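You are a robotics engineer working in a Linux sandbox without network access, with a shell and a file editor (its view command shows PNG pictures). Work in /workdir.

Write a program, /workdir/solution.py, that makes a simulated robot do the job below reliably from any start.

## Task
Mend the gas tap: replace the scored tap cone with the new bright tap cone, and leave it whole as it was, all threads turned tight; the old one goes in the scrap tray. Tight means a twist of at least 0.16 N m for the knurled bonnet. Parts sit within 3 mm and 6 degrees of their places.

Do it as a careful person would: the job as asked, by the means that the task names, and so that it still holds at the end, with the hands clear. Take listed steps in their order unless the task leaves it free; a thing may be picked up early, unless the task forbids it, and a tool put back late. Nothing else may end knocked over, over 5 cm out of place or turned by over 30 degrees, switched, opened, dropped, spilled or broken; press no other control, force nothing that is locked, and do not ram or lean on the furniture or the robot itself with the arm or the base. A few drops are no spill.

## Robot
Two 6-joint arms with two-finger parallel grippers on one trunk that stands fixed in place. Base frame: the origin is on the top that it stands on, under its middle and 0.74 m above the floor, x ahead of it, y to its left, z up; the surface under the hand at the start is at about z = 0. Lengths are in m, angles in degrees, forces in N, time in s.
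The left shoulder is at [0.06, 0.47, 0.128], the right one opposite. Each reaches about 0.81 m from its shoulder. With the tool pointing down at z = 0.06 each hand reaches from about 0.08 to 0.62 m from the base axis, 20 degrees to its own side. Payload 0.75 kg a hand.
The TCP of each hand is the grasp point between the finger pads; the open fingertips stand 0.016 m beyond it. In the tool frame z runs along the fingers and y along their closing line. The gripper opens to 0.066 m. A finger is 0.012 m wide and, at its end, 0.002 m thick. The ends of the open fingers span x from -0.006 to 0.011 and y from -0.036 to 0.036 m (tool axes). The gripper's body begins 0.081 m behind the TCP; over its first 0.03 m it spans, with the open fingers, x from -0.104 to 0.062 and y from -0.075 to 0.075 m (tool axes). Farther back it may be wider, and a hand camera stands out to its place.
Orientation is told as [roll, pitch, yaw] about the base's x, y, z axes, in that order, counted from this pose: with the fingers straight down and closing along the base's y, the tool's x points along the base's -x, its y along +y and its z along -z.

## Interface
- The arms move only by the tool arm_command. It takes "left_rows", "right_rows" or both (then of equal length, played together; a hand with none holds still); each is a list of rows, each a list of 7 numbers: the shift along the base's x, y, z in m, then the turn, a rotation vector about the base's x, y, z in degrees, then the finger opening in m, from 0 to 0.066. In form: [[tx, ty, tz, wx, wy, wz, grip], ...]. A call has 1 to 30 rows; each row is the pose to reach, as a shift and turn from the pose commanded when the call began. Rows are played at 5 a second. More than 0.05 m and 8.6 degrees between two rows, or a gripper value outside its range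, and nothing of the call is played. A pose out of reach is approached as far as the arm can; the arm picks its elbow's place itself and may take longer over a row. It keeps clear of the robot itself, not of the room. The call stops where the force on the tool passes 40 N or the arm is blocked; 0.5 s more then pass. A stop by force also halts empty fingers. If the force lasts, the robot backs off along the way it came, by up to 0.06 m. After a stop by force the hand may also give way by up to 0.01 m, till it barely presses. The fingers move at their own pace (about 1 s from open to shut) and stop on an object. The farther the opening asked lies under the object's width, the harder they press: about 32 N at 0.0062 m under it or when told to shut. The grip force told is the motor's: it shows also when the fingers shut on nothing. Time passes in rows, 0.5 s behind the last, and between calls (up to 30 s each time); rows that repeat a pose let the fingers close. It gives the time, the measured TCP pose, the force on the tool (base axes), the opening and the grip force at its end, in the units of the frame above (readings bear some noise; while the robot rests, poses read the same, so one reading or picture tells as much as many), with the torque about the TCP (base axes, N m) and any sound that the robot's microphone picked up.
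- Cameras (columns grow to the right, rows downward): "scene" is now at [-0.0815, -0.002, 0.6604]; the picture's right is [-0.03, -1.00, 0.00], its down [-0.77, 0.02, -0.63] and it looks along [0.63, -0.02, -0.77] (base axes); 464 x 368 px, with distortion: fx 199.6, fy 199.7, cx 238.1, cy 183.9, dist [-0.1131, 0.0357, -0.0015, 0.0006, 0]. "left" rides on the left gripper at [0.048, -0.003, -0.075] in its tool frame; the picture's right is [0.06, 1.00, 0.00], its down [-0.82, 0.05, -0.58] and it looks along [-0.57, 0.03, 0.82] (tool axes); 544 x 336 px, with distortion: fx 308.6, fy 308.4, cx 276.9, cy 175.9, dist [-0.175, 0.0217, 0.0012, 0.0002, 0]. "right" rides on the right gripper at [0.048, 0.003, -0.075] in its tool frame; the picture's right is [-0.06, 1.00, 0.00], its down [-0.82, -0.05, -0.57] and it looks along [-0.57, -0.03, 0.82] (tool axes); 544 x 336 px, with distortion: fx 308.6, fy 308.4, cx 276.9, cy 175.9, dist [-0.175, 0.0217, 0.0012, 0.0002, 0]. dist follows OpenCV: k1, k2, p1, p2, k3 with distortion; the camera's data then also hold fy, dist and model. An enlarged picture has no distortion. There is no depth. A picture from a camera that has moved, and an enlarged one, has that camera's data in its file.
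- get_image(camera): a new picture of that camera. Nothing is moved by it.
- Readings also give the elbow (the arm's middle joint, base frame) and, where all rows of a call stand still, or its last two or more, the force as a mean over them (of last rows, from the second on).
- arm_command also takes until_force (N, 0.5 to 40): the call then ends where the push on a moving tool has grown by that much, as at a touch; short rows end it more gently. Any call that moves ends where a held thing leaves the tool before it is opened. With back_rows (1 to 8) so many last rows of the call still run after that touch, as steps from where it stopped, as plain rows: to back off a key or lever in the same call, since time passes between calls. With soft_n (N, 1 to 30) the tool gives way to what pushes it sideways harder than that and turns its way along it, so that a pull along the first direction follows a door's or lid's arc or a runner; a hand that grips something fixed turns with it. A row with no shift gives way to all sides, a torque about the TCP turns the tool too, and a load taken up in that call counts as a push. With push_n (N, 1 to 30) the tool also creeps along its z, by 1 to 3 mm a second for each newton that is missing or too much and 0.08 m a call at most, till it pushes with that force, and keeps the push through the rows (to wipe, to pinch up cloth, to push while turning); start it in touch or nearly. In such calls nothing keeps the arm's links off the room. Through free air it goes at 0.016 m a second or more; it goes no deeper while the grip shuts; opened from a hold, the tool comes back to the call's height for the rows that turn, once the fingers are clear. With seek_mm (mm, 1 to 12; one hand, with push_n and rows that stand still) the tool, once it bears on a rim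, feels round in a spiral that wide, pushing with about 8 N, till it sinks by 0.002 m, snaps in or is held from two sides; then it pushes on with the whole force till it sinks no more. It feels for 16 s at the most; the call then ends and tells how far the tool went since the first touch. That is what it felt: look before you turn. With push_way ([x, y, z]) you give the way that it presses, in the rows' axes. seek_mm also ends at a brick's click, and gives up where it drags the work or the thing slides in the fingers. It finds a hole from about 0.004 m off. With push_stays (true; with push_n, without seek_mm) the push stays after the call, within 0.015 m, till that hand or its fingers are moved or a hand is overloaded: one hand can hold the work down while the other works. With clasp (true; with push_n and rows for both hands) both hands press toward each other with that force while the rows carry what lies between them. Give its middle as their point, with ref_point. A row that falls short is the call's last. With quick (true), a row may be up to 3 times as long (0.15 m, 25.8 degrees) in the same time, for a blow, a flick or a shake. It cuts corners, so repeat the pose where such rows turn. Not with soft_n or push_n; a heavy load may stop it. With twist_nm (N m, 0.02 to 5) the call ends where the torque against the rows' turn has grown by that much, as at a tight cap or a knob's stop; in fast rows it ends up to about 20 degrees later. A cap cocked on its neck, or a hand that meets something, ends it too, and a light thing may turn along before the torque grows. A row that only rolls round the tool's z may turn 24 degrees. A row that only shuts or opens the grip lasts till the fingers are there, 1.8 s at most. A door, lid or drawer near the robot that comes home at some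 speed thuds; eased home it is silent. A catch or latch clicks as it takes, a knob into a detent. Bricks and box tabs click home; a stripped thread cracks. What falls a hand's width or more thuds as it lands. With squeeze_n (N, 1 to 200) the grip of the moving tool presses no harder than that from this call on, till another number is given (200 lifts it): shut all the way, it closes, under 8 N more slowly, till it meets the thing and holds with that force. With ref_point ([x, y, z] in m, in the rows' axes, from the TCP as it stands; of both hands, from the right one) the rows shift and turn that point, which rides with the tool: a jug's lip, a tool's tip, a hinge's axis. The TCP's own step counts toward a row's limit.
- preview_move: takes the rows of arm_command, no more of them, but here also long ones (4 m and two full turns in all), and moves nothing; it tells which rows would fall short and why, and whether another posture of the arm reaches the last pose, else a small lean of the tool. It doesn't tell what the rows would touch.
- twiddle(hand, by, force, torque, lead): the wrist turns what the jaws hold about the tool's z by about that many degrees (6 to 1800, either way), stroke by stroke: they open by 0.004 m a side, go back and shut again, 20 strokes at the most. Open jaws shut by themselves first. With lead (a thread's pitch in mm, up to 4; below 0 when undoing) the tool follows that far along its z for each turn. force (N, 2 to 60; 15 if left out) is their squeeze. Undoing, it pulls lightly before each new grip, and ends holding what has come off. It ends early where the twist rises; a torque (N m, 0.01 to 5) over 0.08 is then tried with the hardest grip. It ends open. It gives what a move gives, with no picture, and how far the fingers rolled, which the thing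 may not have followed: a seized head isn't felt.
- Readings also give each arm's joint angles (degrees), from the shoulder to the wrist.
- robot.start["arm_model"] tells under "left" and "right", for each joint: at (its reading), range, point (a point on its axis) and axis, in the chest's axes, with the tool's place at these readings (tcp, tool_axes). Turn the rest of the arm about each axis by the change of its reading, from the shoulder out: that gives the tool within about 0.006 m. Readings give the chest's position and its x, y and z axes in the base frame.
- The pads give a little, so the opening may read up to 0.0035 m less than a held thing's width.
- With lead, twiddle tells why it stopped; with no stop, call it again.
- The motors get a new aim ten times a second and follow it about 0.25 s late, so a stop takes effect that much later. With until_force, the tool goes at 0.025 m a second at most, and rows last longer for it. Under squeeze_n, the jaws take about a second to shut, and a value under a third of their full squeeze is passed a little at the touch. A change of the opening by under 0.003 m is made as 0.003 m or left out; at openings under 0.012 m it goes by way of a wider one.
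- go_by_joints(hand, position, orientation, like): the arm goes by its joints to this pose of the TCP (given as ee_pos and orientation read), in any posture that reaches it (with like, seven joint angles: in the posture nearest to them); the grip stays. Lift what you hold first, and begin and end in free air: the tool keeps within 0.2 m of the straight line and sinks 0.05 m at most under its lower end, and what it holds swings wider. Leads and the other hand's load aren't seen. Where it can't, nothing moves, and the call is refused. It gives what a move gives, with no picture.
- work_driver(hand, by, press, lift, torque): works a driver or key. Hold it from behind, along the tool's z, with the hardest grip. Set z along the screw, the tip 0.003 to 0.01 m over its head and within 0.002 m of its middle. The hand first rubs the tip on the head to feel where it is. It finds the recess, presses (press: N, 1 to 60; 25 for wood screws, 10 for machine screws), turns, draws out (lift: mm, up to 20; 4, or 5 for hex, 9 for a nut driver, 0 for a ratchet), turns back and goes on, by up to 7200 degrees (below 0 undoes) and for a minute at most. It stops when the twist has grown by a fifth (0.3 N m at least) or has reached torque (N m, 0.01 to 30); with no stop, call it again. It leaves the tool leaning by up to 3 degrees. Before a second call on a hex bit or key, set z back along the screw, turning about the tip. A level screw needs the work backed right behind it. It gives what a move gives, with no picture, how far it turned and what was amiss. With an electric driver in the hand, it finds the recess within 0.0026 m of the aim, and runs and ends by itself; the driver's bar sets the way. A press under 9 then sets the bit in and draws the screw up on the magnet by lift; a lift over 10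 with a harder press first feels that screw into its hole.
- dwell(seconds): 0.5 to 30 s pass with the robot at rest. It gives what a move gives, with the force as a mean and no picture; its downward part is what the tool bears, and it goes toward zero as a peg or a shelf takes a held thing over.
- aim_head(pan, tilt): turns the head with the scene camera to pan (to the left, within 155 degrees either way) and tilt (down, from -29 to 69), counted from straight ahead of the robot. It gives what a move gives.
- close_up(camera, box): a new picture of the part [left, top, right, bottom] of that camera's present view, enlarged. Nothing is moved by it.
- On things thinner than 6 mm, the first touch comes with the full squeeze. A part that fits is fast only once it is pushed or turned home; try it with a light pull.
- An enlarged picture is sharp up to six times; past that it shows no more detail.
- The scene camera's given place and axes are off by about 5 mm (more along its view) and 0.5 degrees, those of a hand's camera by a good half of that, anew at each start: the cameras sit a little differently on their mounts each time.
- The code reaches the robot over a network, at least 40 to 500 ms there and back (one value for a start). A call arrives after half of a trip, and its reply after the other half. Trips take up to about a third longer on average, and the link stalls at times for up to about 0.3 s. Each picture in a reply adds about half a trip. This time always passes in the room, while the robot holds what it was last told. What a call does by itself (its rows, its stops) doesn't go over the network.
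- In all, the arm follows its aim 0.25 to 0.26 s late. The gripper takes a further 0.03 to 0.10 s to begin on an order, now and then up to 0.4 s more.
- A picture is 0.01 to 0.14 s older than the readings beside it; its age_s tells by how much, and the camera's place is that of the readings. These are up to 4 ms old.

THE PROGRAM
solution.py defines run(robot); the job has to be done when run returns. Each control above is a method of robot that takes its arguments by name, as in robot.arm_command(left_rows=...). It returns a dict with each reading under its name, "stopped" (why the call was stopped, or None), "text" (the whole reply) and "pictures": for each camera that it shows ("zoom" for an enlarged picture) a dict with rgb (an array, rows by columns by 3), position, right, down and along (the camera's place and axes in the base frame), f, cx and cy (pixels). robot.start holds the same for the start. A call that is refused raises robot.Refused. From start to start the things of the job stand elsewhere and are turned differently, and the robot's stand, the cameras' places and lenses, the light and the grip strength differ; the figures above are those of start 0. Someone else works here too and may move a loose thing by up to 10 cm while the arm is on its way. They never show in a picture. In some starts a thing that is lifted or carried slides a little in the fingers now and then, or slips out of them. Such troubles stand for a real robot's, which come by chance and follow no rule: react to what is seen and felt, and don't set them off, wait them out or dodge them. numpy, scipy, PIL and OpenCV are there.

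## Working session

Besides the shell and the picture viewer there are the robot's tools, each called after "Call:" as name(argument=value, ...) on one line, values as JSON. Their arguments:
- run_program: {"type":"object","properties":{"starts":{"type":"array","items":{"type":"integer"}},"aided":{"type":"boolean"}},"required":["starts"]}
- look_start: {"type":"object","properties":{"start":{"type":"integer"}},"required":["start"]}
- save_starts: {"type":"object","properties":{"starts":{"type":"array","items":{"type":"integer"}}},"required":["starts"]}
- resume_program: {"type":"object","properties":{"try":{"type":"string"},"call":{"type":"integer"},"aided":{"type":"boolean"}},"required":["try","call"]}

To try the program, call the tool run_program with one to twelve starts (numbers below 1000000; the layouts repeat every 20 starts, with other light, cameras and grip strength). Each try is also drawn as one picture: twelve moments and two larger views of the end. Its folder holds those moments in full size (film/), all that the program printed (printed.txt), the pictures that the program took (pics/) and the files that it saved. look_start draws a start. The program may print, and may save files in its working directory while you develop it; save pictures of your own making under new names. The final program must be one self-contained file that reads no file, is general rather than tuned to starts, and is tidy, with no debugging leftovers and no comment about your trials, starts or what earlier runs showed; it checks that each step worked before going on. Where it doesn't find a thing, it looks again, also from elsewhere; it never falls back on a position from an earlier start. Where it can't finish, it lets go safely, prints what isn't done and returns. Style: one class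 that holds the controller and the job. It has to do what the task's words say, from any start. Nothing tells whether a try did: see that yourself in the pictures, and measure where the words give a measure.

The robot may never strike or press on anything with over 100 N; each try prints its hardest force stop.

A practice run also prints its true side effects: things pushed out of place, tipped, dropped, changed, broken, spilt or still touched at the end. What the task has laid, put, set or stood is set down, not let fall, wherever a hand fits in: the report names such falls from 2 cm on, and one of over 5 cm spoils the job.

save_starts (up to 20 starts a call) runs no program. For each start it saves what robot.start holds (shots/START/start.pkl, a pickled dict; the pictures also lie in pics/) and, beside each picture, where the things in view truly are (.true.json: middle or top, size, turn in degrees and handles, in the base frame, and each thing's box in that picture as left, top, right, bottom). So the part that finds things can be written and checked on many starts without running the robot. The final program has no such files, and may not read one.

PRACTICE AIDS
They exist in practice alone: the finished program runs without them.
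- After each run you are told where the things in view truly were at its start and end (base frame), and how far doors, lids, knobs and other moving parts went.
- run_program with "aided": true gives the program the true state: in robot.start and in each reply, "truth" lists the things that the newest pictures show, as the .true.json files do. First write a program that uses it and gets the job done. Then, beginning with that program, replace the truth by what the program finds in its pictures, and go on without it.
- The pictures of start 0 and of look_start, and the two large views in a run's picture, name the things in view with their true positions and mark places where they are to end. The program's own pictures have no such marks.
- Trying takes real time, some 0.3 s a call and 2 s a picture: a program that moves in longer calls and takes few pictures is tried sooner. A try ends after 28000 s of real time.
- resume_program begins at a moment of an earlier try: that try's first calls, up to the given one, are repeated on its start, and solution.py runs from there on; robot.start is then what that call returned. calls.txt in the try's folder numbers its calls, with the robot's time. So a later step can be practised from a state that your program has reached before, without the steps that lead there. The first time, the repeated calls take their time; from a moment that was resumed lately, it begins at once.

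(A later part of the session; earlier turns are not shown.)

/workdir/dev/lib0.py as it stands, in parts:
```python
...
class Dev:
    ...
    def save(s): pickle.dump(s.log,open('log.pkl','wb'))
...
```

Call:
run_program(starts=[100,101,102,103,104,105,106,107,108,109])

```text
start 100: the program ran to its end; ended at 906 s after 723 calls; force stops 0; side effects: none; picture: runs/039_start100/film.png
truly, at the start (base frame, m): bright tap cone middle [0.42, 0.033, 0.024], turned -86.0 degrees; knurled bonnet middle [0.33, 0.05, 0.079], turned -90.0 degrees; tap knob middle [0.33, 0.05, 0.127], turned -90.0 degrees; scrap tray top [0.313, -0.21, 0.006], turned -57.0 degrees; scrap tray middle [0.313, -0.21, 0.018], turned -57.0 degrees; leaflet middle [0.564, 0.106, 0.133], turned -92.0 degrees
truly, at the end (base frame, m): bright tap cone middle [0.33, 0.05, 0.068], turned -86.0 degrees; tap spring middle [0.33, 0.05, 0.077], turned -74.0 degrees; tap spindle middle [0.33, 0.05, 0.106], turned -83.0 degrees; knurled bonnet middle [0.33, 0.05, 0.079], turned 90.0 degrees; tap knob middle [0.33, 0.05, 0.127], turned -83.0 degrees; scored tap cone middle [0.316, -0.213, 0.03], turned -104.0 degrees; scrap tray top [0.313, -0.21, 0.006], turned -57.0 degrees; scrap tray middle [0.313, -0.21, 0.018], turned -57.0 degrees
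The tap is mended.

start 101: the program ran to its end; ended at 795 s after 706 calls; force stops 0; side effects: none; picture: runs/039_start101/film.png
truly, at the start (base frame, m): bright tap cone middle [0.51, -0.07, 0.024], turned -59.0 degrees; knurled bonnet middle [0.38, -0.1, 0.079], turned -90.0 degrees; tap knob middle [0.38, -0.1, 0.127], turned -90.0 degrees; scrap tray top [0.401, -0.329, 0.006], turned -80.0 degrees; scrap tray middle [0.401, -0.329, 0.018], turned -80.0 degrees; leaflet middle [0.663, -0.11, 0.133], turned -87.0 degrees
truly, at the end (base frame, m): bright tap cone middle [0.38, -0.1, 0.068], turned -90.0 degrees; knurled bonnet middle [0.38, -0.1, 0.079], turned 84.0 degrees; tap knob middle [0.38, -0.1, 0.127], turned -93.0 degrees; scored tap cone middle [0.404, -0.328, 0.03], turned -115.0 degrees; scrap tray top [0.401, -0.329, 0.006], turned -80.0 degrees; scrap tray middle [0.401, -0.329, 0.018], turned -80.0 degrees
The tap is mended.

start 102: the program ran to its end; ended at 807 s after 718 calls; force stops 0; side effects: none; picture: runs/039_start102/film.png
truly, at the start (base frame, m): bright tap cone middle [0.312, 0.092, 0.024], turned 94.0 degrees; knurled bonnet middle [0.28, -0.05, 0.079], turned -90.0 degrees; tap knob middle [0.28, -0.05, 0.127], turned -90.0 degrees; scrap tray top [0.317, -0.316, 0.006], turned -85.0 degrees; leaflet middle [0.536, -0.022, 0.133], turned -82.0 degrees; scrap tray middle [0.317, -0.316, 0.018], turned -85.0 degrees
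truly, at the end (base frame, m): bright tap cone middle [0.28, -0.05, 0.068], turned 87.0 degrees; knurled bonnet middle [0.28, -0.05, 0.079], turned 120.0 degrees; tap knob middle [0.28, -0.05, 0.127], turned -91.0 degrees; scored tap cone middle [0.32, -0.313, 0.03], turned -121.0 degrees; scrap tray top [0.317, -0.316, 0.006], turned -85.0 degrees; scrap tray middle [0.317, -0.316, 0.018], turned -85.0 degrees
The tap is mended.

start 103: the program ran to its end; ended at 785 s after 739 calls; force stops 0; side effects: none; picture: runs/039_start103/film.png
truly, at the start (base frame, m): bright tap cone middle [0.373, 0.054, 0.024], turned 85.0 degrees; knurled bonnet middle [0.38, -0.05, 0.079], turned -90.0 degrees; tap knob middle [0.38, -0.05, 0.127], turned -90.0 degrees; scrap tray top [0.288, -0.277, 0.006], turned -57.0 degrees; scrap tray middle [0.288, -0.277, 0.018], turned -57.0 degrees; leaflet middle [0.576, -0.103, 0.133], turned -88.0 degrees
truly, at the end (base frame, m): bright tap cone middle [0.38, -0.05, 0.068], turned 88.0 degrees; knurled bonnet middle [0.38, -0.05, 0.08], turned 62.0 degrees; tap knob middle [0.38, -0.05, 0.127], turned -100.0 degrees; scored tap cone middle [0.292, -0.273, 0.03], turned -107.0 degrees; scrap tray top [0.288, -0.277, 0.006], turned -57.0 degrees; scrap tray middle [0.288, -0.277, 0.018], turned -57.0 degrees
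The tap is mended.

start 104: the program ran to its end; ended at 963 s after 914 calls; force stops 0; side effects: none; picture: runs/039_start104/film.png
truly, at the start (base frame, m): bright tap cone middle [0.366, 0.054, 0.024], turned 105.0 degrees; knurled bonnet middle [0.38, -0.05, 0.079], turned -90.0 degrees; tap knob middle [0.38, -0.05, 0.127], turned -90.0 degrees; scrap tray top [0.392, -0.272, 0.006], turned -106.0 degrees; scrap tray middle [0.392, -0.272, 0.018], turned -106.0 degrees; leaflet middle [0.631, -0.125, 0.133], turned -102.0 degrees
truly, at the end (base frame, m): bright tap cone middle [0.38, -0.049, 0.068], turned -93.0 degrees; tap spindle middle [0.38, -0.049, 0.106], turned -92.0 degrees; knurled bonnet middle [0.38, -0.05, 0.079], turned 84.0 degrees; tap knob middle [0.38, -0.049, 0.127], turned -103.0 degrees; scored tap cone middle [0.393, -0.267, 0.03], turned -114.0 degrees; scrap tray top [0.392, -0.271, 0.006], turned -106.0 degrees; scrap tray middle [0.392, -0.271, 0.018], turned -106.0 degrees
The tap is mended.

start 105: the program ran to its end; ended at 967 s after 717 calls; force stops 0; side effects: none; picture: runs/039_start105/film.png
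truly, at the start (base frame, m): bright tap cone middle [0.153, 0.115, 0.024], turned -49.0 degrees; knurled bonnet middle [0.28, 0.05, 0.079], turned -90.0 degrees; tap knob middle [0.28, 0.05, 0.127], turned -90.0 degrees; scrap tray top [0.368, -0.211, 0.006], turned -90.0 degrees; leaflet middle [0.46, 0.15, 0.133], turned -94.0 degrees; scrap tray middle [0.368, -0.211, 0.018], turned -90.0 degrees
truly, at the end (base frame, m): tap spring middle [0.28, 0.049, 0.077], turned -84.0 degrees; knurled bonnet middle [0.28, 0.05, 0.08], turned 93.0 degrees; tap knob middle [0.28, 0.05, 0.127], turned -89.0 degrees; scored tap cone middle [0.373, -0.209, 0.03], turned -113.0 degrees; scrap tray top [0.368, -0.211, 0.006], turned -90.0 degrees; scrap tray middle [0.368, -0.211, 0.018], turned -90.0 degrees; leaflet middle [0.46, 0.15, 0.133], turned -94.0 degrees
The tap is mended.

start 106: the program ran to its end; ended at 879 s after 705 calls; force stops 0; side effects: none; picture: runs/039_start106/film.png
truly, at the start (base frame, m): bright tap cone middle [0.386, 0.105, 0.024], turned 70.0 degrees; knurled bonnet middle [0.28, 0.05, 0.079], turned -90.0 degrees; tap knob middle [0.28, 0.05, 0.127], turned -90.0 degrees; scrap tray top [0.15, -0.174, 0.006], turned -99.0 degrees; scrap tray middle [0.15, -0.174, 0.018], turned -99.0 degrees; leaflet middle [0.547, -0.077, 0.133], turned -96.0 degrees
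truly, at the end (base frame, m): tap spring middle [0.281, 0.049, 0.077], turned -85.0 degrees; tap spindle middle [0.281, 0.05, 0.106], turned -89.0 degrees; knurled bonnet middle [0.28, 0.05, 0.079], turned 103.0 degrees; tap knob middle [0.281, 0.05, 0.127], turned -89.0 degrees; scored tap cone middle [0.157, -0.177, 0.03], turned -83.0 degrees; scrap tray top [0.15, -0.174, 0.006], turned -99.0 degrees; scrap tray middle [0.15, -0.174, 0.018], turned -99.0 degrees
The tap is mended.

start 107: the program ran to its end; ended at 891 s after 755 calls; force stops 0; side effects: none; picture: runs/039_start107/film.png
truly, at the start (base frame, m): bright tap cone middle [0.237, 0.211, 0.024], turned 154.0 degrees; knurled bonnet middle [0.33, 0.1, 0.079], turned -90.0 degrees; tap knob middle [0.33, 0.1, 0.127], turned -90.0 degrees; scrap tray top [0.2, -0.01, 0.006], turned -74.0 degrees; leaflet middle [0.542, 0.187, 0.133], turned -106.0 degrees; scrap tray middle [0.2, -0.01, 0.018], turned -74.0 degrees
truly, at the end (base frame, m): knurled bonnet middle [0.33, 0.1, 0.079], turned 94.0 degrees; tap knob middle [0.33, 0.1, 0.127], turned -80.0 degrees; scored tap cone middle [0.201, -0.008, 0.03], turned -109.0 degrees; scrap tray top [0.2, -0.01, 0.006], turned -74.0 degrees; leaflet middle [0.542, 0.187, 0.133], turned -106.0 degrees; scrap tray middle [0.2, -0.01, 0.018], turned -74.0 degrees
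The tap is mended.

start 108: the program ran to its end; ended at 1043 s after 695 calls; force stops 0; side effects: none; picture: runs/039_start108/film.png
truly, at the start (base frame, m): bright tap cone middle [0.444, 0.187, 0.024], turned 90.0 degrees; knurled bonnet middle [0.38, 0.05, 0.079], turned -90.0 degrees; tap knob middle [0.38, 0.05, 0.127], turned -90.0 degrees; scrap tray top [0.246, -0.146, 0.006], turned -117.0 degrees; scrap tray middle [0.246, -0.146, 0.018], turned -117.0 degrees; leaflet middle [0.632, 0.149, 0.133], turned -90.0 degrees
truly, at the end (base frame, m): knurled bonnet middle [0.38, 0.05, 0.079], turned 91.0 degrees; tap knob middle [0.38, 0.05, 0.127], turned -152.0 degrees; scored tap cone middle [0.248, -0.148, 0.03], turned -111.0 degrees; scrap tray top [0.246, -0.147, 0.006], turned -117.0 degrees; scrap tray middle [0.246, -0.147, 0.018], turned -117.0 degrees
The tap is mended.

start 109: the program ran to its end; ended at 1017 s after 728 calls; force stops 0; side effects: none; picture: runs/039_start109/film.png
truly, at the start (base frame, m): bright tap cone middle [0.212, 0.16, 0.024], turned 60.0 degrees; knurled bonnet middle [0.33, 0.0, 0.079], turned -90.0 degrees; tap knob middle [0.33, 0.0, 0.127], turned -90.0 degrees; scrap tray top [0.316, -0.194, 0.006], turned -97.0 degrees; scrap tray middle [0.316, -0.194, 0.018], turned -97.0 degrees; leaflet middle [0.605, 0.013, 0.133], turned -92.0 degrees
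truly, at the end (base frame, m): tap spring middle [0.33, 0.0, 0.077], turned -82.0 degrees; tap spindle middle [0.33, 0.0, 0.106], turned -90.0 degrees; knurled bonnet middle [0.33, 0.0, 0.079], turned 90.0 degrees; tap knob middle [0.33, 0.0, 0.127], turned -89.0 degrees; scored tap cone middle [0.321, -0.191, 0.03], turned -103.0 degrees; scrap tray top [0.316, -0.194, 0.006], turned -97.0 degrees; scrap tray middle [0.316, -0.194, 0.018], turned -97.0 degrees
The tap is mended.
```

```bash
cd /workdir; md5sum solution.py; ls runs/039_start104; wc -l runs/039_start104/calls.txt; sed -n '1,3p;600,603p' runs/039_start104/calls.txt | cut -c1-260; for r in runs/039_start*; do echo "$r: $(grep -oiE 'thud|left the tool|crack|pop|snap|blocked|torque grew|force stop' $r/calls.txt | sort | uniq -c | tr -s ' \n' ' ') dwell $(grep -c dwell $r/calls.txt)"; done
```

```text
f6a7b72ed1f3d0376b92b4b0080e0582  solution.py
calls.txt
film
film.png
pics
printed.txt
solution.py
914 runs/039_start104/calls.txt
1 0.8 s go_by_joints
2 1.6 s go_by_joints
3 2.9 s aim_head
600 647.0 s arm_command
601 647.1 s close_up
602 649.6 s arm_command
603 649.7 s close_up
runs/039_start100:  dwell 0
runs/039_start101:  dwell 0
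runs/039_start102:  dwell 0
runs/039_start103:  dwell 0
runs/039_start104:  dwell 1
runs/039_start105:  dwell 0
runs/039_start106:  dwell 0
runs/039_start107:  dwell 0
runs/039_start108:  dwell 0
runs/039_start109:  dwell 0
```

View /workdir/runs/039_start104/film.png

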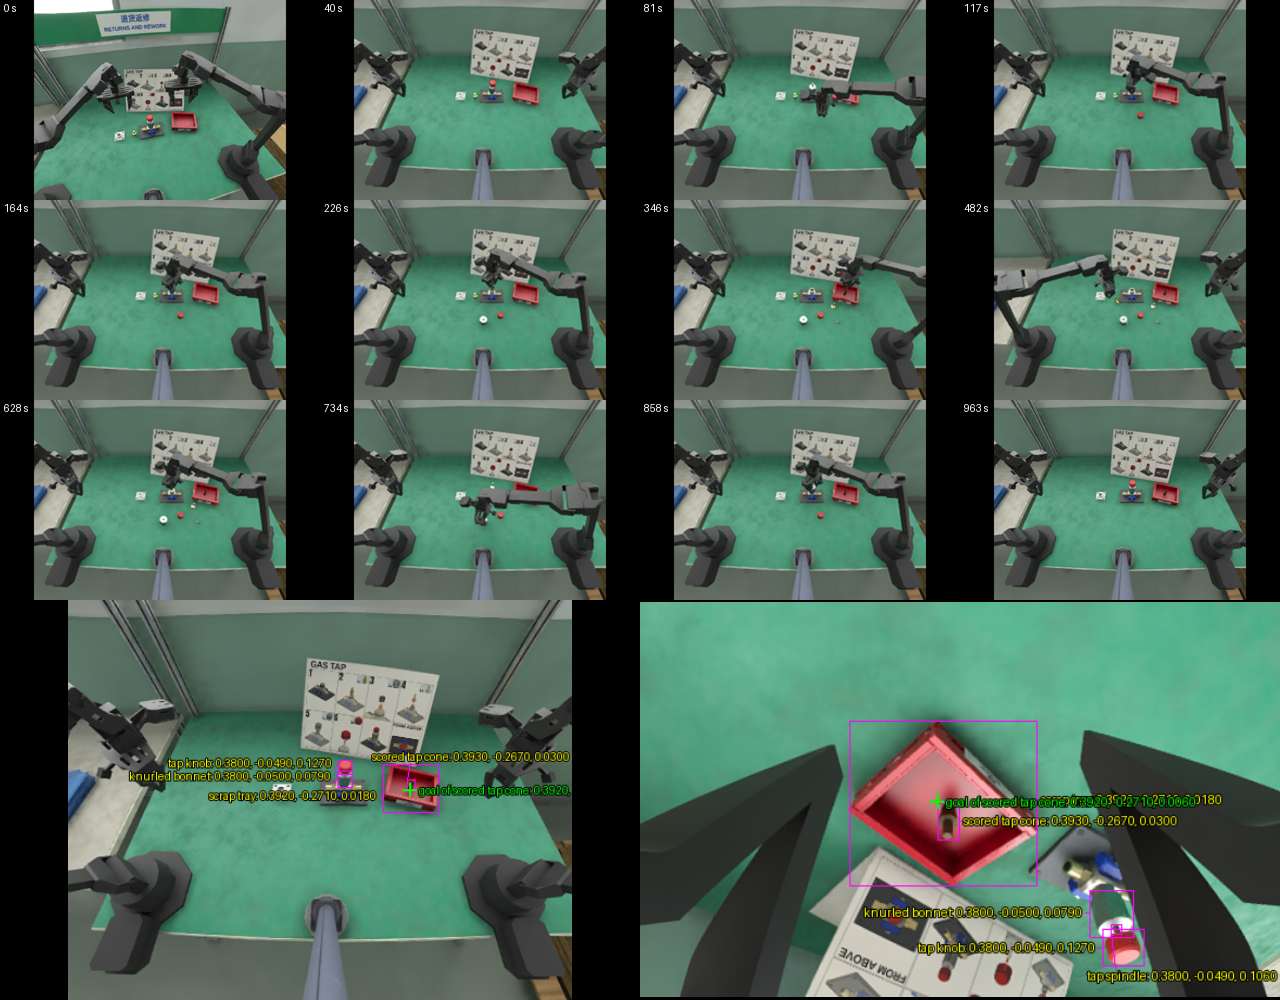

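```bash
cd /workdir; n=$(grep dwell runs/039_start104/calls.txt | cut -d' ' -f1); echo $n; sed -n "$((n-30)),$((n+3))p" runs/039_start104/calls.txt | awk '{printf "%s:%s:%s ",$1,$2,$4}'; echo; ls runs/039_start104/pics | grep png | wc -l; ls runs/039_start104/pics | grep png | sed -n '1,400p' | tr '\n' ' ' | cut -c1-2500
```

```text
355
325:345.8:arm_command 326:345.9:close_up 327:346.9:arm_command 328:350.5:arm_command 329:350.6:close_up 330:352.6:arm_command 331:352.7:close_up 332:354.9:arm_command 333:355.0:close_up 334:355.9:arm_command 335:356.7:arm_command 336:357.5:arm_command 337:358.3:arm_command 338:359.1:arm_command 339:359.9:arm_command 340:360.7:arm_command 341:361.5:arm_command 342:362.3:arm_command 343:362.4:close_up 344:363.2:arm_command 345:364.3:arm_command 346:365.9:arm_command 347:366.7:arm_command 348:367.5:arm_command 349:368.4:arm_command 350:369.3:arm_command 351:369.4:close_up 352:372.3:arm_command 353:373.1:go_by_joints 354:374.9:arm_command 355:378.5:dwell 356:381.7:arm_command 357:381.8:close_up 358:384.9:arm_command 
131
000_left.png 000_right.png 000_scene.png 004_scene.png 008_zoom.png 009_zoom.png 010_zoom.png 012_right.png 015_right.png 017_right.png 020_right.png 022_right.png 024_right.png 027_zoom.png 028_zoom.png 029_zoom.png 031_zoom.png 032_zoom.png 034_zoom.png 037_zoom.png 039_zoom.png 047_zoom.png 057_zoom.png 060_zoom.png 061_right.png 089_zoom.png 093_zoom.png 104_zoom.png 175_zoom.png 177_zoom.png 178_right.png 203_zoom.png 207_zoom.png 218_zoom.png 232_zoom.png 234_zoom.png 235_right.png 260_zoom.png 263_zoom.png 272_zoom.png 281_zoom.png 283_zoom.png 284_right.png 310_zoom.png 312_zoom.png 314_zoom.png 322_zoom.png 335_zoom.png 337_zoom.png 338_right.png 363_zoom.png 366_zoom.png 368_zoom.png 370_zoom.png 380_zoom.png 389_zoom.png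 395_zoom.png 398_zoom.png 400_zoom.png 402_zoom.png 404_zoom.png 405_zoom.png 406_zoom.png 407_zoom.png 408_zoom.png 409_zoom.png 411_zoom.png 414_zoom.png 416_zoom.png 430_left.png 433_left.png 435_left.png 437_left.png 439_left.png 441_left.png 443_zoom.png 445_zoom.png 481_zoom.png 483_zoom.png 493_zoom.png 499_zoom.png 501_zoom.png 502_left.png 527_zoom.png 529_zoom.png 531_zoom.png 542_zoom.png 548_zoom.png 550_zoom.png 551_left.png 573_zoom.png 577_zoom.png 579_zoom.png 581_zoom.png 591_zoom.png 597_zoom.png 599_zoom.png 615_zoom.png 617_zoom.png 627_zoom.png 647_zoom.png 649_zoom.png 651_zoom.png 661_zoom.png 667_zoom.png 669_zoom.png 688_zoom.png 690_zoom.png 692_zoom.png 704_zoom.png 709_zoom.png 711_zoom.png 736_zoom.png 739_zoom.png 742_zoom.png 751_zoom.png 757_zoom.png 759_zoom.png 795_zoom.png 798_zoom.png 809_zoom.png 879_zoom.png 882_zoom.png 884_zoom.png 894_zoom.png 898_zoom.png 900_zoom.png 923_zoom.png 925_zoom.png 937_zoom.png 969_zoom.png 
```

Call:
run_program(starts=[110,111,112,113,114,115,116,117,118,119])

```text
start 110: the program ran to its end; ended at 943 s after 704 calls; force stops 0; side effects: none; picture: runs/040_start110/film.png
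truly, at the start (base frame, m): bright tap cone middle [0.235, 0.088, 0.024], turned -87.0 degrees; knurled bonnet middle [0.33, 0.0, 0.079], turned -90.0 degrees; tap knob middle [0.33, 0.0, 0.127], turned -90.0 degrees; scrap tray top [0.303, -0.182, 0.006], turned -104.0 degrees; scrap tray middle [0.303, -0.182, 0.018], turned -104.0 degrees; leaflet middle [0.587, 0.095, 0.133], turned -75.0 degrees
truly, at the end (base frame, m): bright tap cone middle [0.33, 0.0, 0.068], turned -87.0 degrees; tap spring middle [0.331, 0.0, 0.077], turned -82.0 degrees; knurled bonnet middle [0.33, 0.0, 0.079], turned 88.0 degrees; tap knob middle [0.33, 0.0, 0.127], turned -90.0 degrees; scored tap cone middle [0.305, -0.177, 0.03], turned -100.0 degrees; scrap tray top [0.303, -0.182, 0.006], turned -104.0 degrees; scrap tray middle [0.303, -0.182, 0.018], turned -104.0 degrees
The tap is mended.

start 111: the program ran to its end; ended at 754 s after 714 calls; force stops 0; side effects: none; picture: runs/040_start111/film.png
truly, at the start (base frame, m): bright tap cone middle [0.3, 0.213, 0.024], turned -4.0 degrees; knurled bonnet middle [0.33, 0.1, 0.079], turned -90.0 degrees; tap knob middle [0.33, 0.1, 0.127], turned -90.0 degrees; scrap tray top [0.191, -0.118, 0.006], turned -102.0 degrees; scrap tray middle [0.191, -0.118, 0.018], turned -102.0 degrees; leaflet middle [0.57, 0.077, 0.133], turned -77.0 degrees
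truly, at the end (base frame, m): knurled bonnet middle [0.33, 0.1, 0.079], turned 103.0 degrees; tap knob middle [0.33, 0.1, 0.127], turned -78.0 degrees; scored tap cone middle [0.198, -0.095, 0.03], turned -112.0 degrees; scrap tray top [0.191, -0.118, 0.006], turned -102.0 degrees; scrap tray middle [0.191, -0.118, 0.018], turned -102.0 degrees
The tap is mended.

start 112: the program ran to its end; ended at 770 s after 718 calls; force stops 0; side effects: none; picture: runs/040_start112/film.png
truly, at the start (base frame, m): bright tap cone middle [0.396, 0.056, 0.024], turned 7.0 degrees; knurled bonnet middle [0.38, -0.05, 0.079], turned -90.0 degrees; tap knob middle [0.38, -0.05, 0.127], turned -90.0 degrees; scrap tray top [0.271, -0.241, 0.006], turned -112.0 degrees; scrap tray middle [0.271, -0.241, 0.018], turned -112.0 degrees; leaflet middle [0.63, -0.082, 0.133], turned -104.0 degrees
truly, at the end (base frame, m): bright tap cone middle [0.38, -0.05, 0.068], turned 84.0 degrees; knurled bonnet middle [0.38, -0.05, 0.079], turned 7.0 degrees; tap knob middle [0.38, -0.05, 0.127], turned -92.0 degrees; scored tap cone middle [0.274, -0.238, 0.03], turned -95.0 degrees; scrap tray top [0.271, -0.241, 0.006], turned -112.0 degrees; scrap tray middle [0.271, -0.241, 0.018], turned -112.0 degrees
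The tap is mended.

start 113: the program ran to its end; ended at 840 s after 720 calls; force stops 0; side effects: none; picture: runs/040_start113/film.png
truly, at the start (base frame, m): bright tap cone middle [0.246, 0.016, 0.024], turned -70.0 degrees; knurled bonnet middle [0.38, -0.1, 0.079], turned -90.0 degrees; tap knob middle [0.38, -0.1, 0.127], turned -90.0 degrees; scrap tray top [0.261, -0.305, 0.006], turned -124.0 degrees; scrap tray middle [0.261, -0.305, 0.018], turned -124.0 degrees; leaflet middle [0.617, -0.195, 0.133], turned -73.0 degrees
truly, at the end (base frame, m): bright tap cone middle [0.38, -0.1, 0.068], turned -92.0 degrees; knurled bonnet middle [0.38, -0.1, 0.079], turned 72.0 degrees; tap knob middle [0.38, -0.099, 0.127], turned -124.0 degrees; scored tap cone middle [0.268, -0.302, 0.03], turned -100.0 degrees; scrap tray top [0.261, -0.305, 0.006], turned -124.0 degrees; scrap tray middle [0.261, -0.305, 0.018], turned -124.0 degrees
The tap is mended.

start 114: the program ran to its end; ended at 894 s after 692 calls; force stops 0; side effects: none; picture: runs/040_start114/film.png
truly, at the start (base frame, m): bright tap cone middle [0.228, -0.079, 0.024], turned -78.0 degrees; knurled bonnet middle [0.38, -0.1, 0.079], turned -90.0 degrees; tap knob middle [0.38, -0.1, 0.127], turned -90.0 degrees; scrap tray top [0.324, -0.295, 0.006], turned -108.0 degrees; scrap tray middle [0.324, -0.295, 0.018], turned -108.0 degrees
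truly, at the end (base frame, m): knurled bonnet middle [0.38, -0.1, 0.079], turned 93.0 degrees; tap knob middle [0.38, -0.1, 0.127], turned -97.0 degrees; scored tap cone middle [0.327, -0.296, 0.03], turned -110.0 degrees; scrap tray top [0.324, -0.295, 0.006], turned -108.0 degrees; scrap tray middle [0.324, -0.295, 0.018], turned -108.0 degrees
The tap is mended.

start 115: the program ran to its end; ended at 912 s after 736 calls; force stops 0; side effects: none; picture: runs/040_start115/film.png
truly, at the start (base frame, m): bright tap cone middle [0.371, 0.213, 0.024], turned -53.0 degrees; knurled bonnet middle [0.33, -0.05, 0.079], turned -90.0 degrees; tap knob middle [0.33, -0.05, 0.127], turned -90.0 degrees; scrap tray top [0.203, -0.16, 0.006], turned -73.0 degrees; scrap tray middle [0.203, -0.16, 0.018], turned -73.0 degrees; leaflet middle [0.565, 0.013, 0.133], turned -73.0 degrees
truly, at the end (base frame, m): tap spindle middle [0.33, -0.051, 0.106], turned -90.0 degrees; knurled bonnet middle [0.33, -0.05, 0.08], turned 85.0 degrees; tap knob middle [0.33, -0.051, 0.127], turned -91.0 degrees; scored tap cone middle [0.208, -0.158, 0.03], turned -83.0 degrees; scrap tray top [0.203, -0.16, 0.006], turned -73.0 degrees; scrap tray middle [0.203, -0.16, 0.018], turned -73.0 degrees
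The tap is mended.

start 116: the program ran to its end; ended at 722 s after 720 calls; force stops 0; side effects: none; picture: runs/040_start116/film.png
truly, at the start (base frame, m): bright tap cone middle [0.285, 0.074, 0.024], turned -163.0 degrees; knurled bonnet middle [0.33, -0.05, 0.079], turned -90.0 degrees; tap knob middle [0.33, -0.05, 0.127], turned -90.0 degrees; scrap tray top [0.302, -0.336, 0.006], turned -103.0 degrees; scrap tray middle [0.302, -0.336, 0.018], turned -103.0 degrees; leaflet middle [0.552, -0.076, 0.133], turned -90.0 degrees
truly, at the end (base frame, m): bright tap cone middle [0.33, -0.05, 0.068], turned -96.0 degrees; knurled bonnet middle [0.33, -0.05, 0.079], turned 86.0 degrees; tap knob middle [0.33, -0.05, 0.127], turned -90.0 degrees; scored tap cone middle [0.304, -0.341, 0.03], turned -119.0 degrees; scrap tray top [0.302, -0.336, 0.006], turned -103.0 degrees; scrap tray middle [0.302, -0.336, 0.018], turned -103.0 degrees
The tap is mended.

start 117: the program ran to its end; ended at 802 s after 709 calls; force stops 0; side effects: none; picture: runs/040_start117/film.png
truly, at the start (base frame, m): bright tap cone middle [0.297, 0.205, 0.024], turned -77.0 degrees; knurled bonnet middle [0.33, 0.1, 0.079], turned -90.0 degrees; tap knob middle [0.33, 0.1, 0.127], turned -90.0 degrees; scrap tray top [0.279, -0.177, 0.006], turned -101.0 degrees; scrap tray middle [0.279, -0.177, 0.018], turned -101.0 degrees; leaflet middle [0.568, 0.002, 0.133], turned -79.0 degrees
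truly, at the end (base frame, m): tap spring middle [0.33, 0.099, 0.077], turned -75.0 degrees; tap spindle middle [0.33, 0.1, 0.106], turned -91.0 degrees; knurled bonnet middle [0.33, 0.1, 0.079], turned 109.0 degrees; tap knob middle [0.33, 0.1, 0.127], turned -90.0 degrees; scored tap cone middle [0.276, -0.178, 0.03], turned -101.0 degrees; scrap tray top [0.279, -0.177, 0.006], turned -101.0 degrees; scrap tray middle [0.279, -0.177, 0.018], turned -101.0 degrees
The tap is mended.

start 118: the program ran to its end; ended at 800 s after 759 calls; force stops 0; side effects: none; picture: runs/040_start118/film.png
truly, at the start (base frame, m): bright tap cone middle [0.445, 0.34, 0.024], turned -137.0 degrees; knurled bonnet middle [0.38, 0.05, 0.079], turned -90.0 degrees; tap knob middle [0.38, 0.05, 0.127], turned -90.0 degrees; scrap tray top [0.434, -0.228, 0.006], turned -88.0 degrees; scrap tray middle [0.434, -0.228, 0.018], turned -88.0 degrees; leaflet middle [0.636, 0.05, 0.133], turned -84.0 degrees
truly, at the end (base frame, m): tap spring middle [0.381, 0.049, 0.077], turned -73.0 degrees; knurled bonnet middle [0.38, 0.05, 0.079], turned 84.0 degrees; tap knob middle [0.38, 0.049, 0.127], turned -89.0 degrees; scored tap cone middle [0.44, -0.223, 0.03], turned -115.0 degrees; scrap tray top [0.434, -0.228, 0.006], turned -88.0 degrees; scrap tray middle [0.434, -0.228, 0.018], turned -88.0 degrees
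The tap is mended.

start 119: the program ran to its end; ended at 818 s after 698 calls; force stops 0; side effects: none; picture: runs/040_start119/film.png
truly, at the start (base frame, m): bright tap cone middle [0.384, 0.11, 0.024], turned 26.0 degrees; knurled bonnet middle [0.28, -0.05, 0.079], turned -90.0 degrees; tap knob middle [0.28, -0.05, 0.127], turned -90.0 degrees; scrap tray top [0.183, -0.295, 0.006], turned -125.0 degrees; leaflet middle [0.548, 0.068, 0.133], turned -101.0 degrees; scrap tray middle [0.183, -0.295, 0.018], turned -125.0 degrees
truly, at the end (base frame, m): bright tap cone middle [0.28, -0.05, 0.068], turned 89.0 degrees; tap spindle middle [0.28, -0.05, 0.106], turned -98.0 degrees; knurled bonnet middle [0.28, -0.05, 0.079], turned 108.0 degrees; tap knob middle [0.28, -0.05, 0.127], turned -92.0 degrees; scored tap cone middle [0.186, -0.29, 0.03], turned -98.0 degrees; scrap tray top [0.183, -0.295, 0.006], turned -125.0 degrees; scrap tray middle [0.183, -0.295, 0.018], turned -125.0 degrees
The tap is mended.
```

```bash
cd /workdir; md5sum solution.py runs/039_start100/solution.py runs/040_start119/solution.py; for r in runs/039_start* runs/040_start*; do echo -n "${r##*start}:dwell$(grep -c dwell $r/calls.txt),zoomruns$(awk '$4=="close_up"{n++; if(n==5)c++; next}{n=0}END{print c+0}' $r/calls.txt) "; done; echo; cat runs/039_start*/printed.txt runs/040_start*/printed.txt | sort | uniq -c; python3 - <<'E'
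from PIL import Image, ImageDraw
names=['380_zoom','389_zoom','414_zoom','443_zoom','445_zoom','481_zoom','527_zoom','548_zoom']
S=Image.new('RGB',(1200,520))
for i,n in enumerate(names):
    im=Image.open('/workdir/runs/039_start104/pics/%s.png'%n).convert('RGB'); im.thumbnail((300,260)); ImageDraw.Draw(im).text((4,4),n,fill='yellow'); S.paste(im,(i%4*300,i//4*260))
S.save('/tmp/m.png')
S=Image.new('RGB',(1500,1000))
import glob
for i,r in enumerate(sorted(glob.glob('/workdir/runs/039_start*')+glob.glob('/workdir/runs/040_start*'))):
    f=sorted(glob.glob(r+'/pics/*_zoom.png'),key=lambda p:int(p.split('/')[-1].split('_')[0]))[-1]
    im=Image.open(f).convert('RGB'); im.thumbnail((300,250)); ImageDraw.Draw(im).text((4,4),r.split('start')[1],fill='yellow'); S.paste(im,(i%5*300,i//5*250))
S.save('/tmp/ends.png')
E
```

```text
f6a7b72ed1f3d0376b92b4b0080e0582  solution.py
f6a7b72ed1f3d0376b92b4b0080e0582  runs/039_start100/solution.py
f6a7b72ed1f3d0376b92b4b0080e0582  runs/040_start119/solution.py
100:dwell0,zoomruns1 101:dwell0,zoomruns1 102:dwell0,zoomruns1 103:dwell0,zoomruns2 104:dwell1,zoomruns2 105:dwell0,zoomruns1 106:dwell0,zoomruns1 107:dwell0,zoomruns2 108:dwell0,zoomruns1 109:dwell0,zoomruns1 110:dwell0,zoomruns1 111:dwell0,zoomruns1 112:dwell0,zoomruns1 113:dwell0,zoomruns2 114:dwell0,zoomruns1 115:dwell0,zoomruns1 116:dwell0,zoomruns1 117:dwell0,zoomruns1 118:dwell0,zoomruns1 119:dwell0,zoomruns1 
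     20 The tap is mended.
```

View /tmp/m.png

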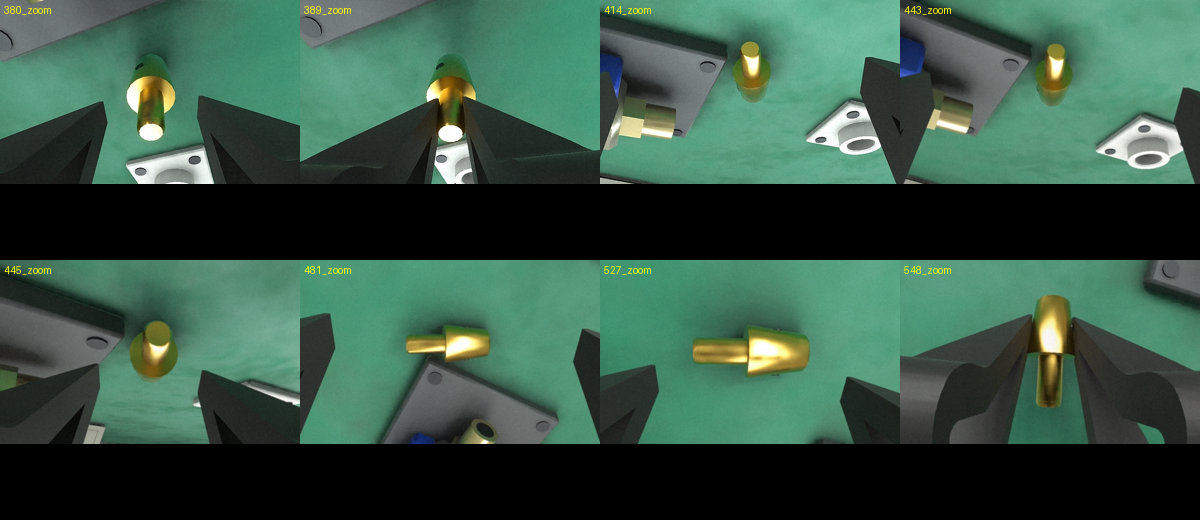

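View /tmp/ends.png

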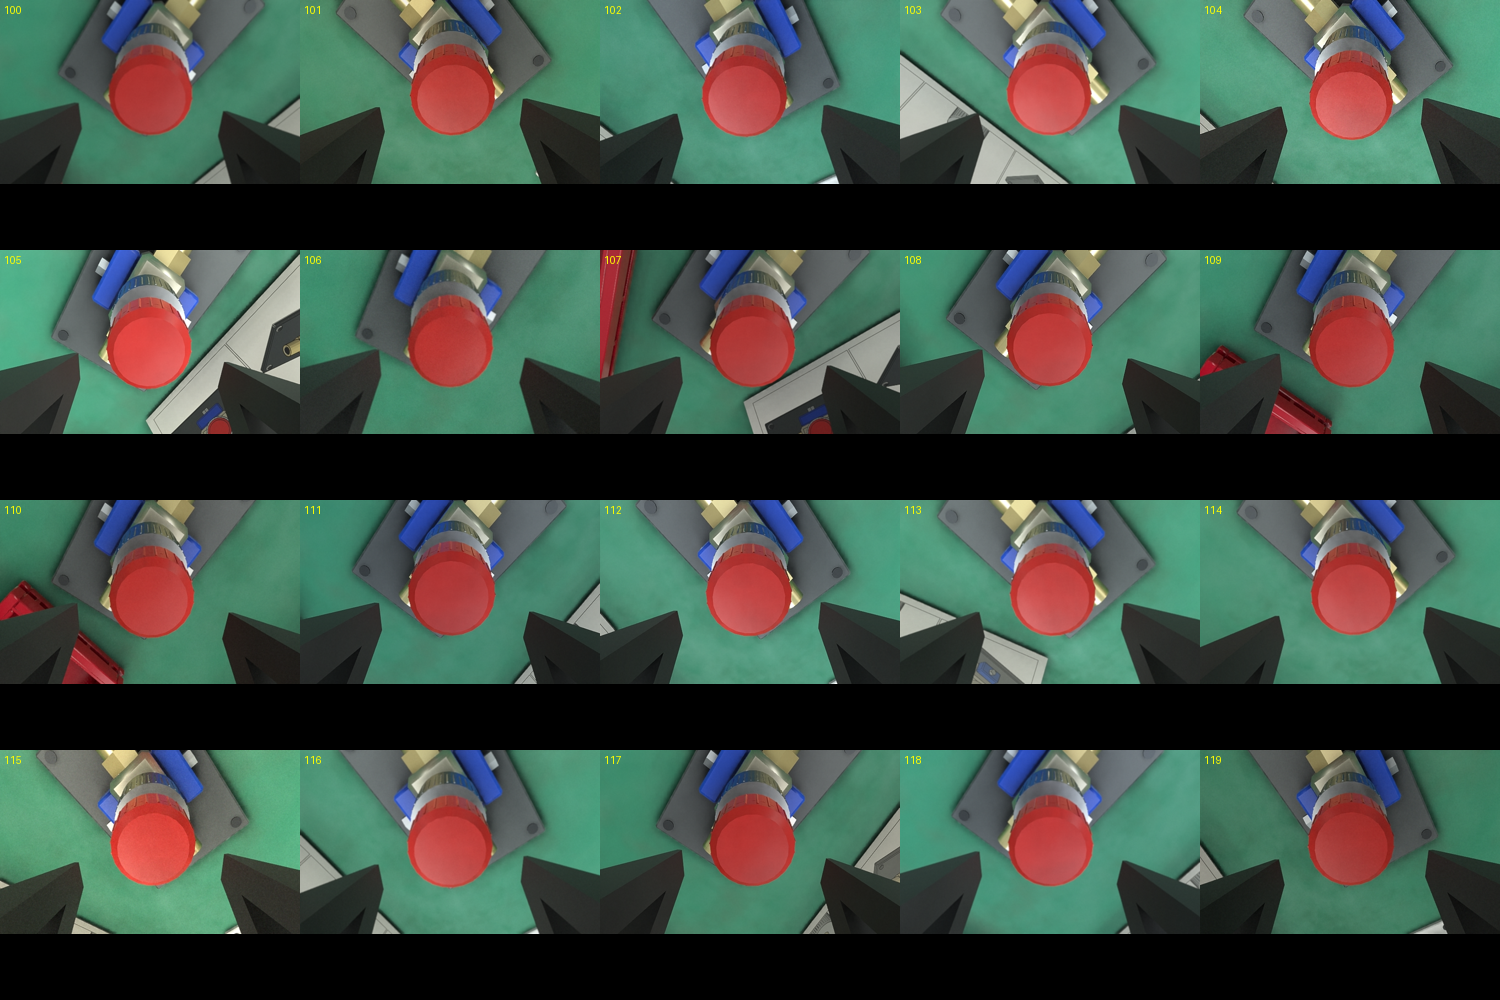

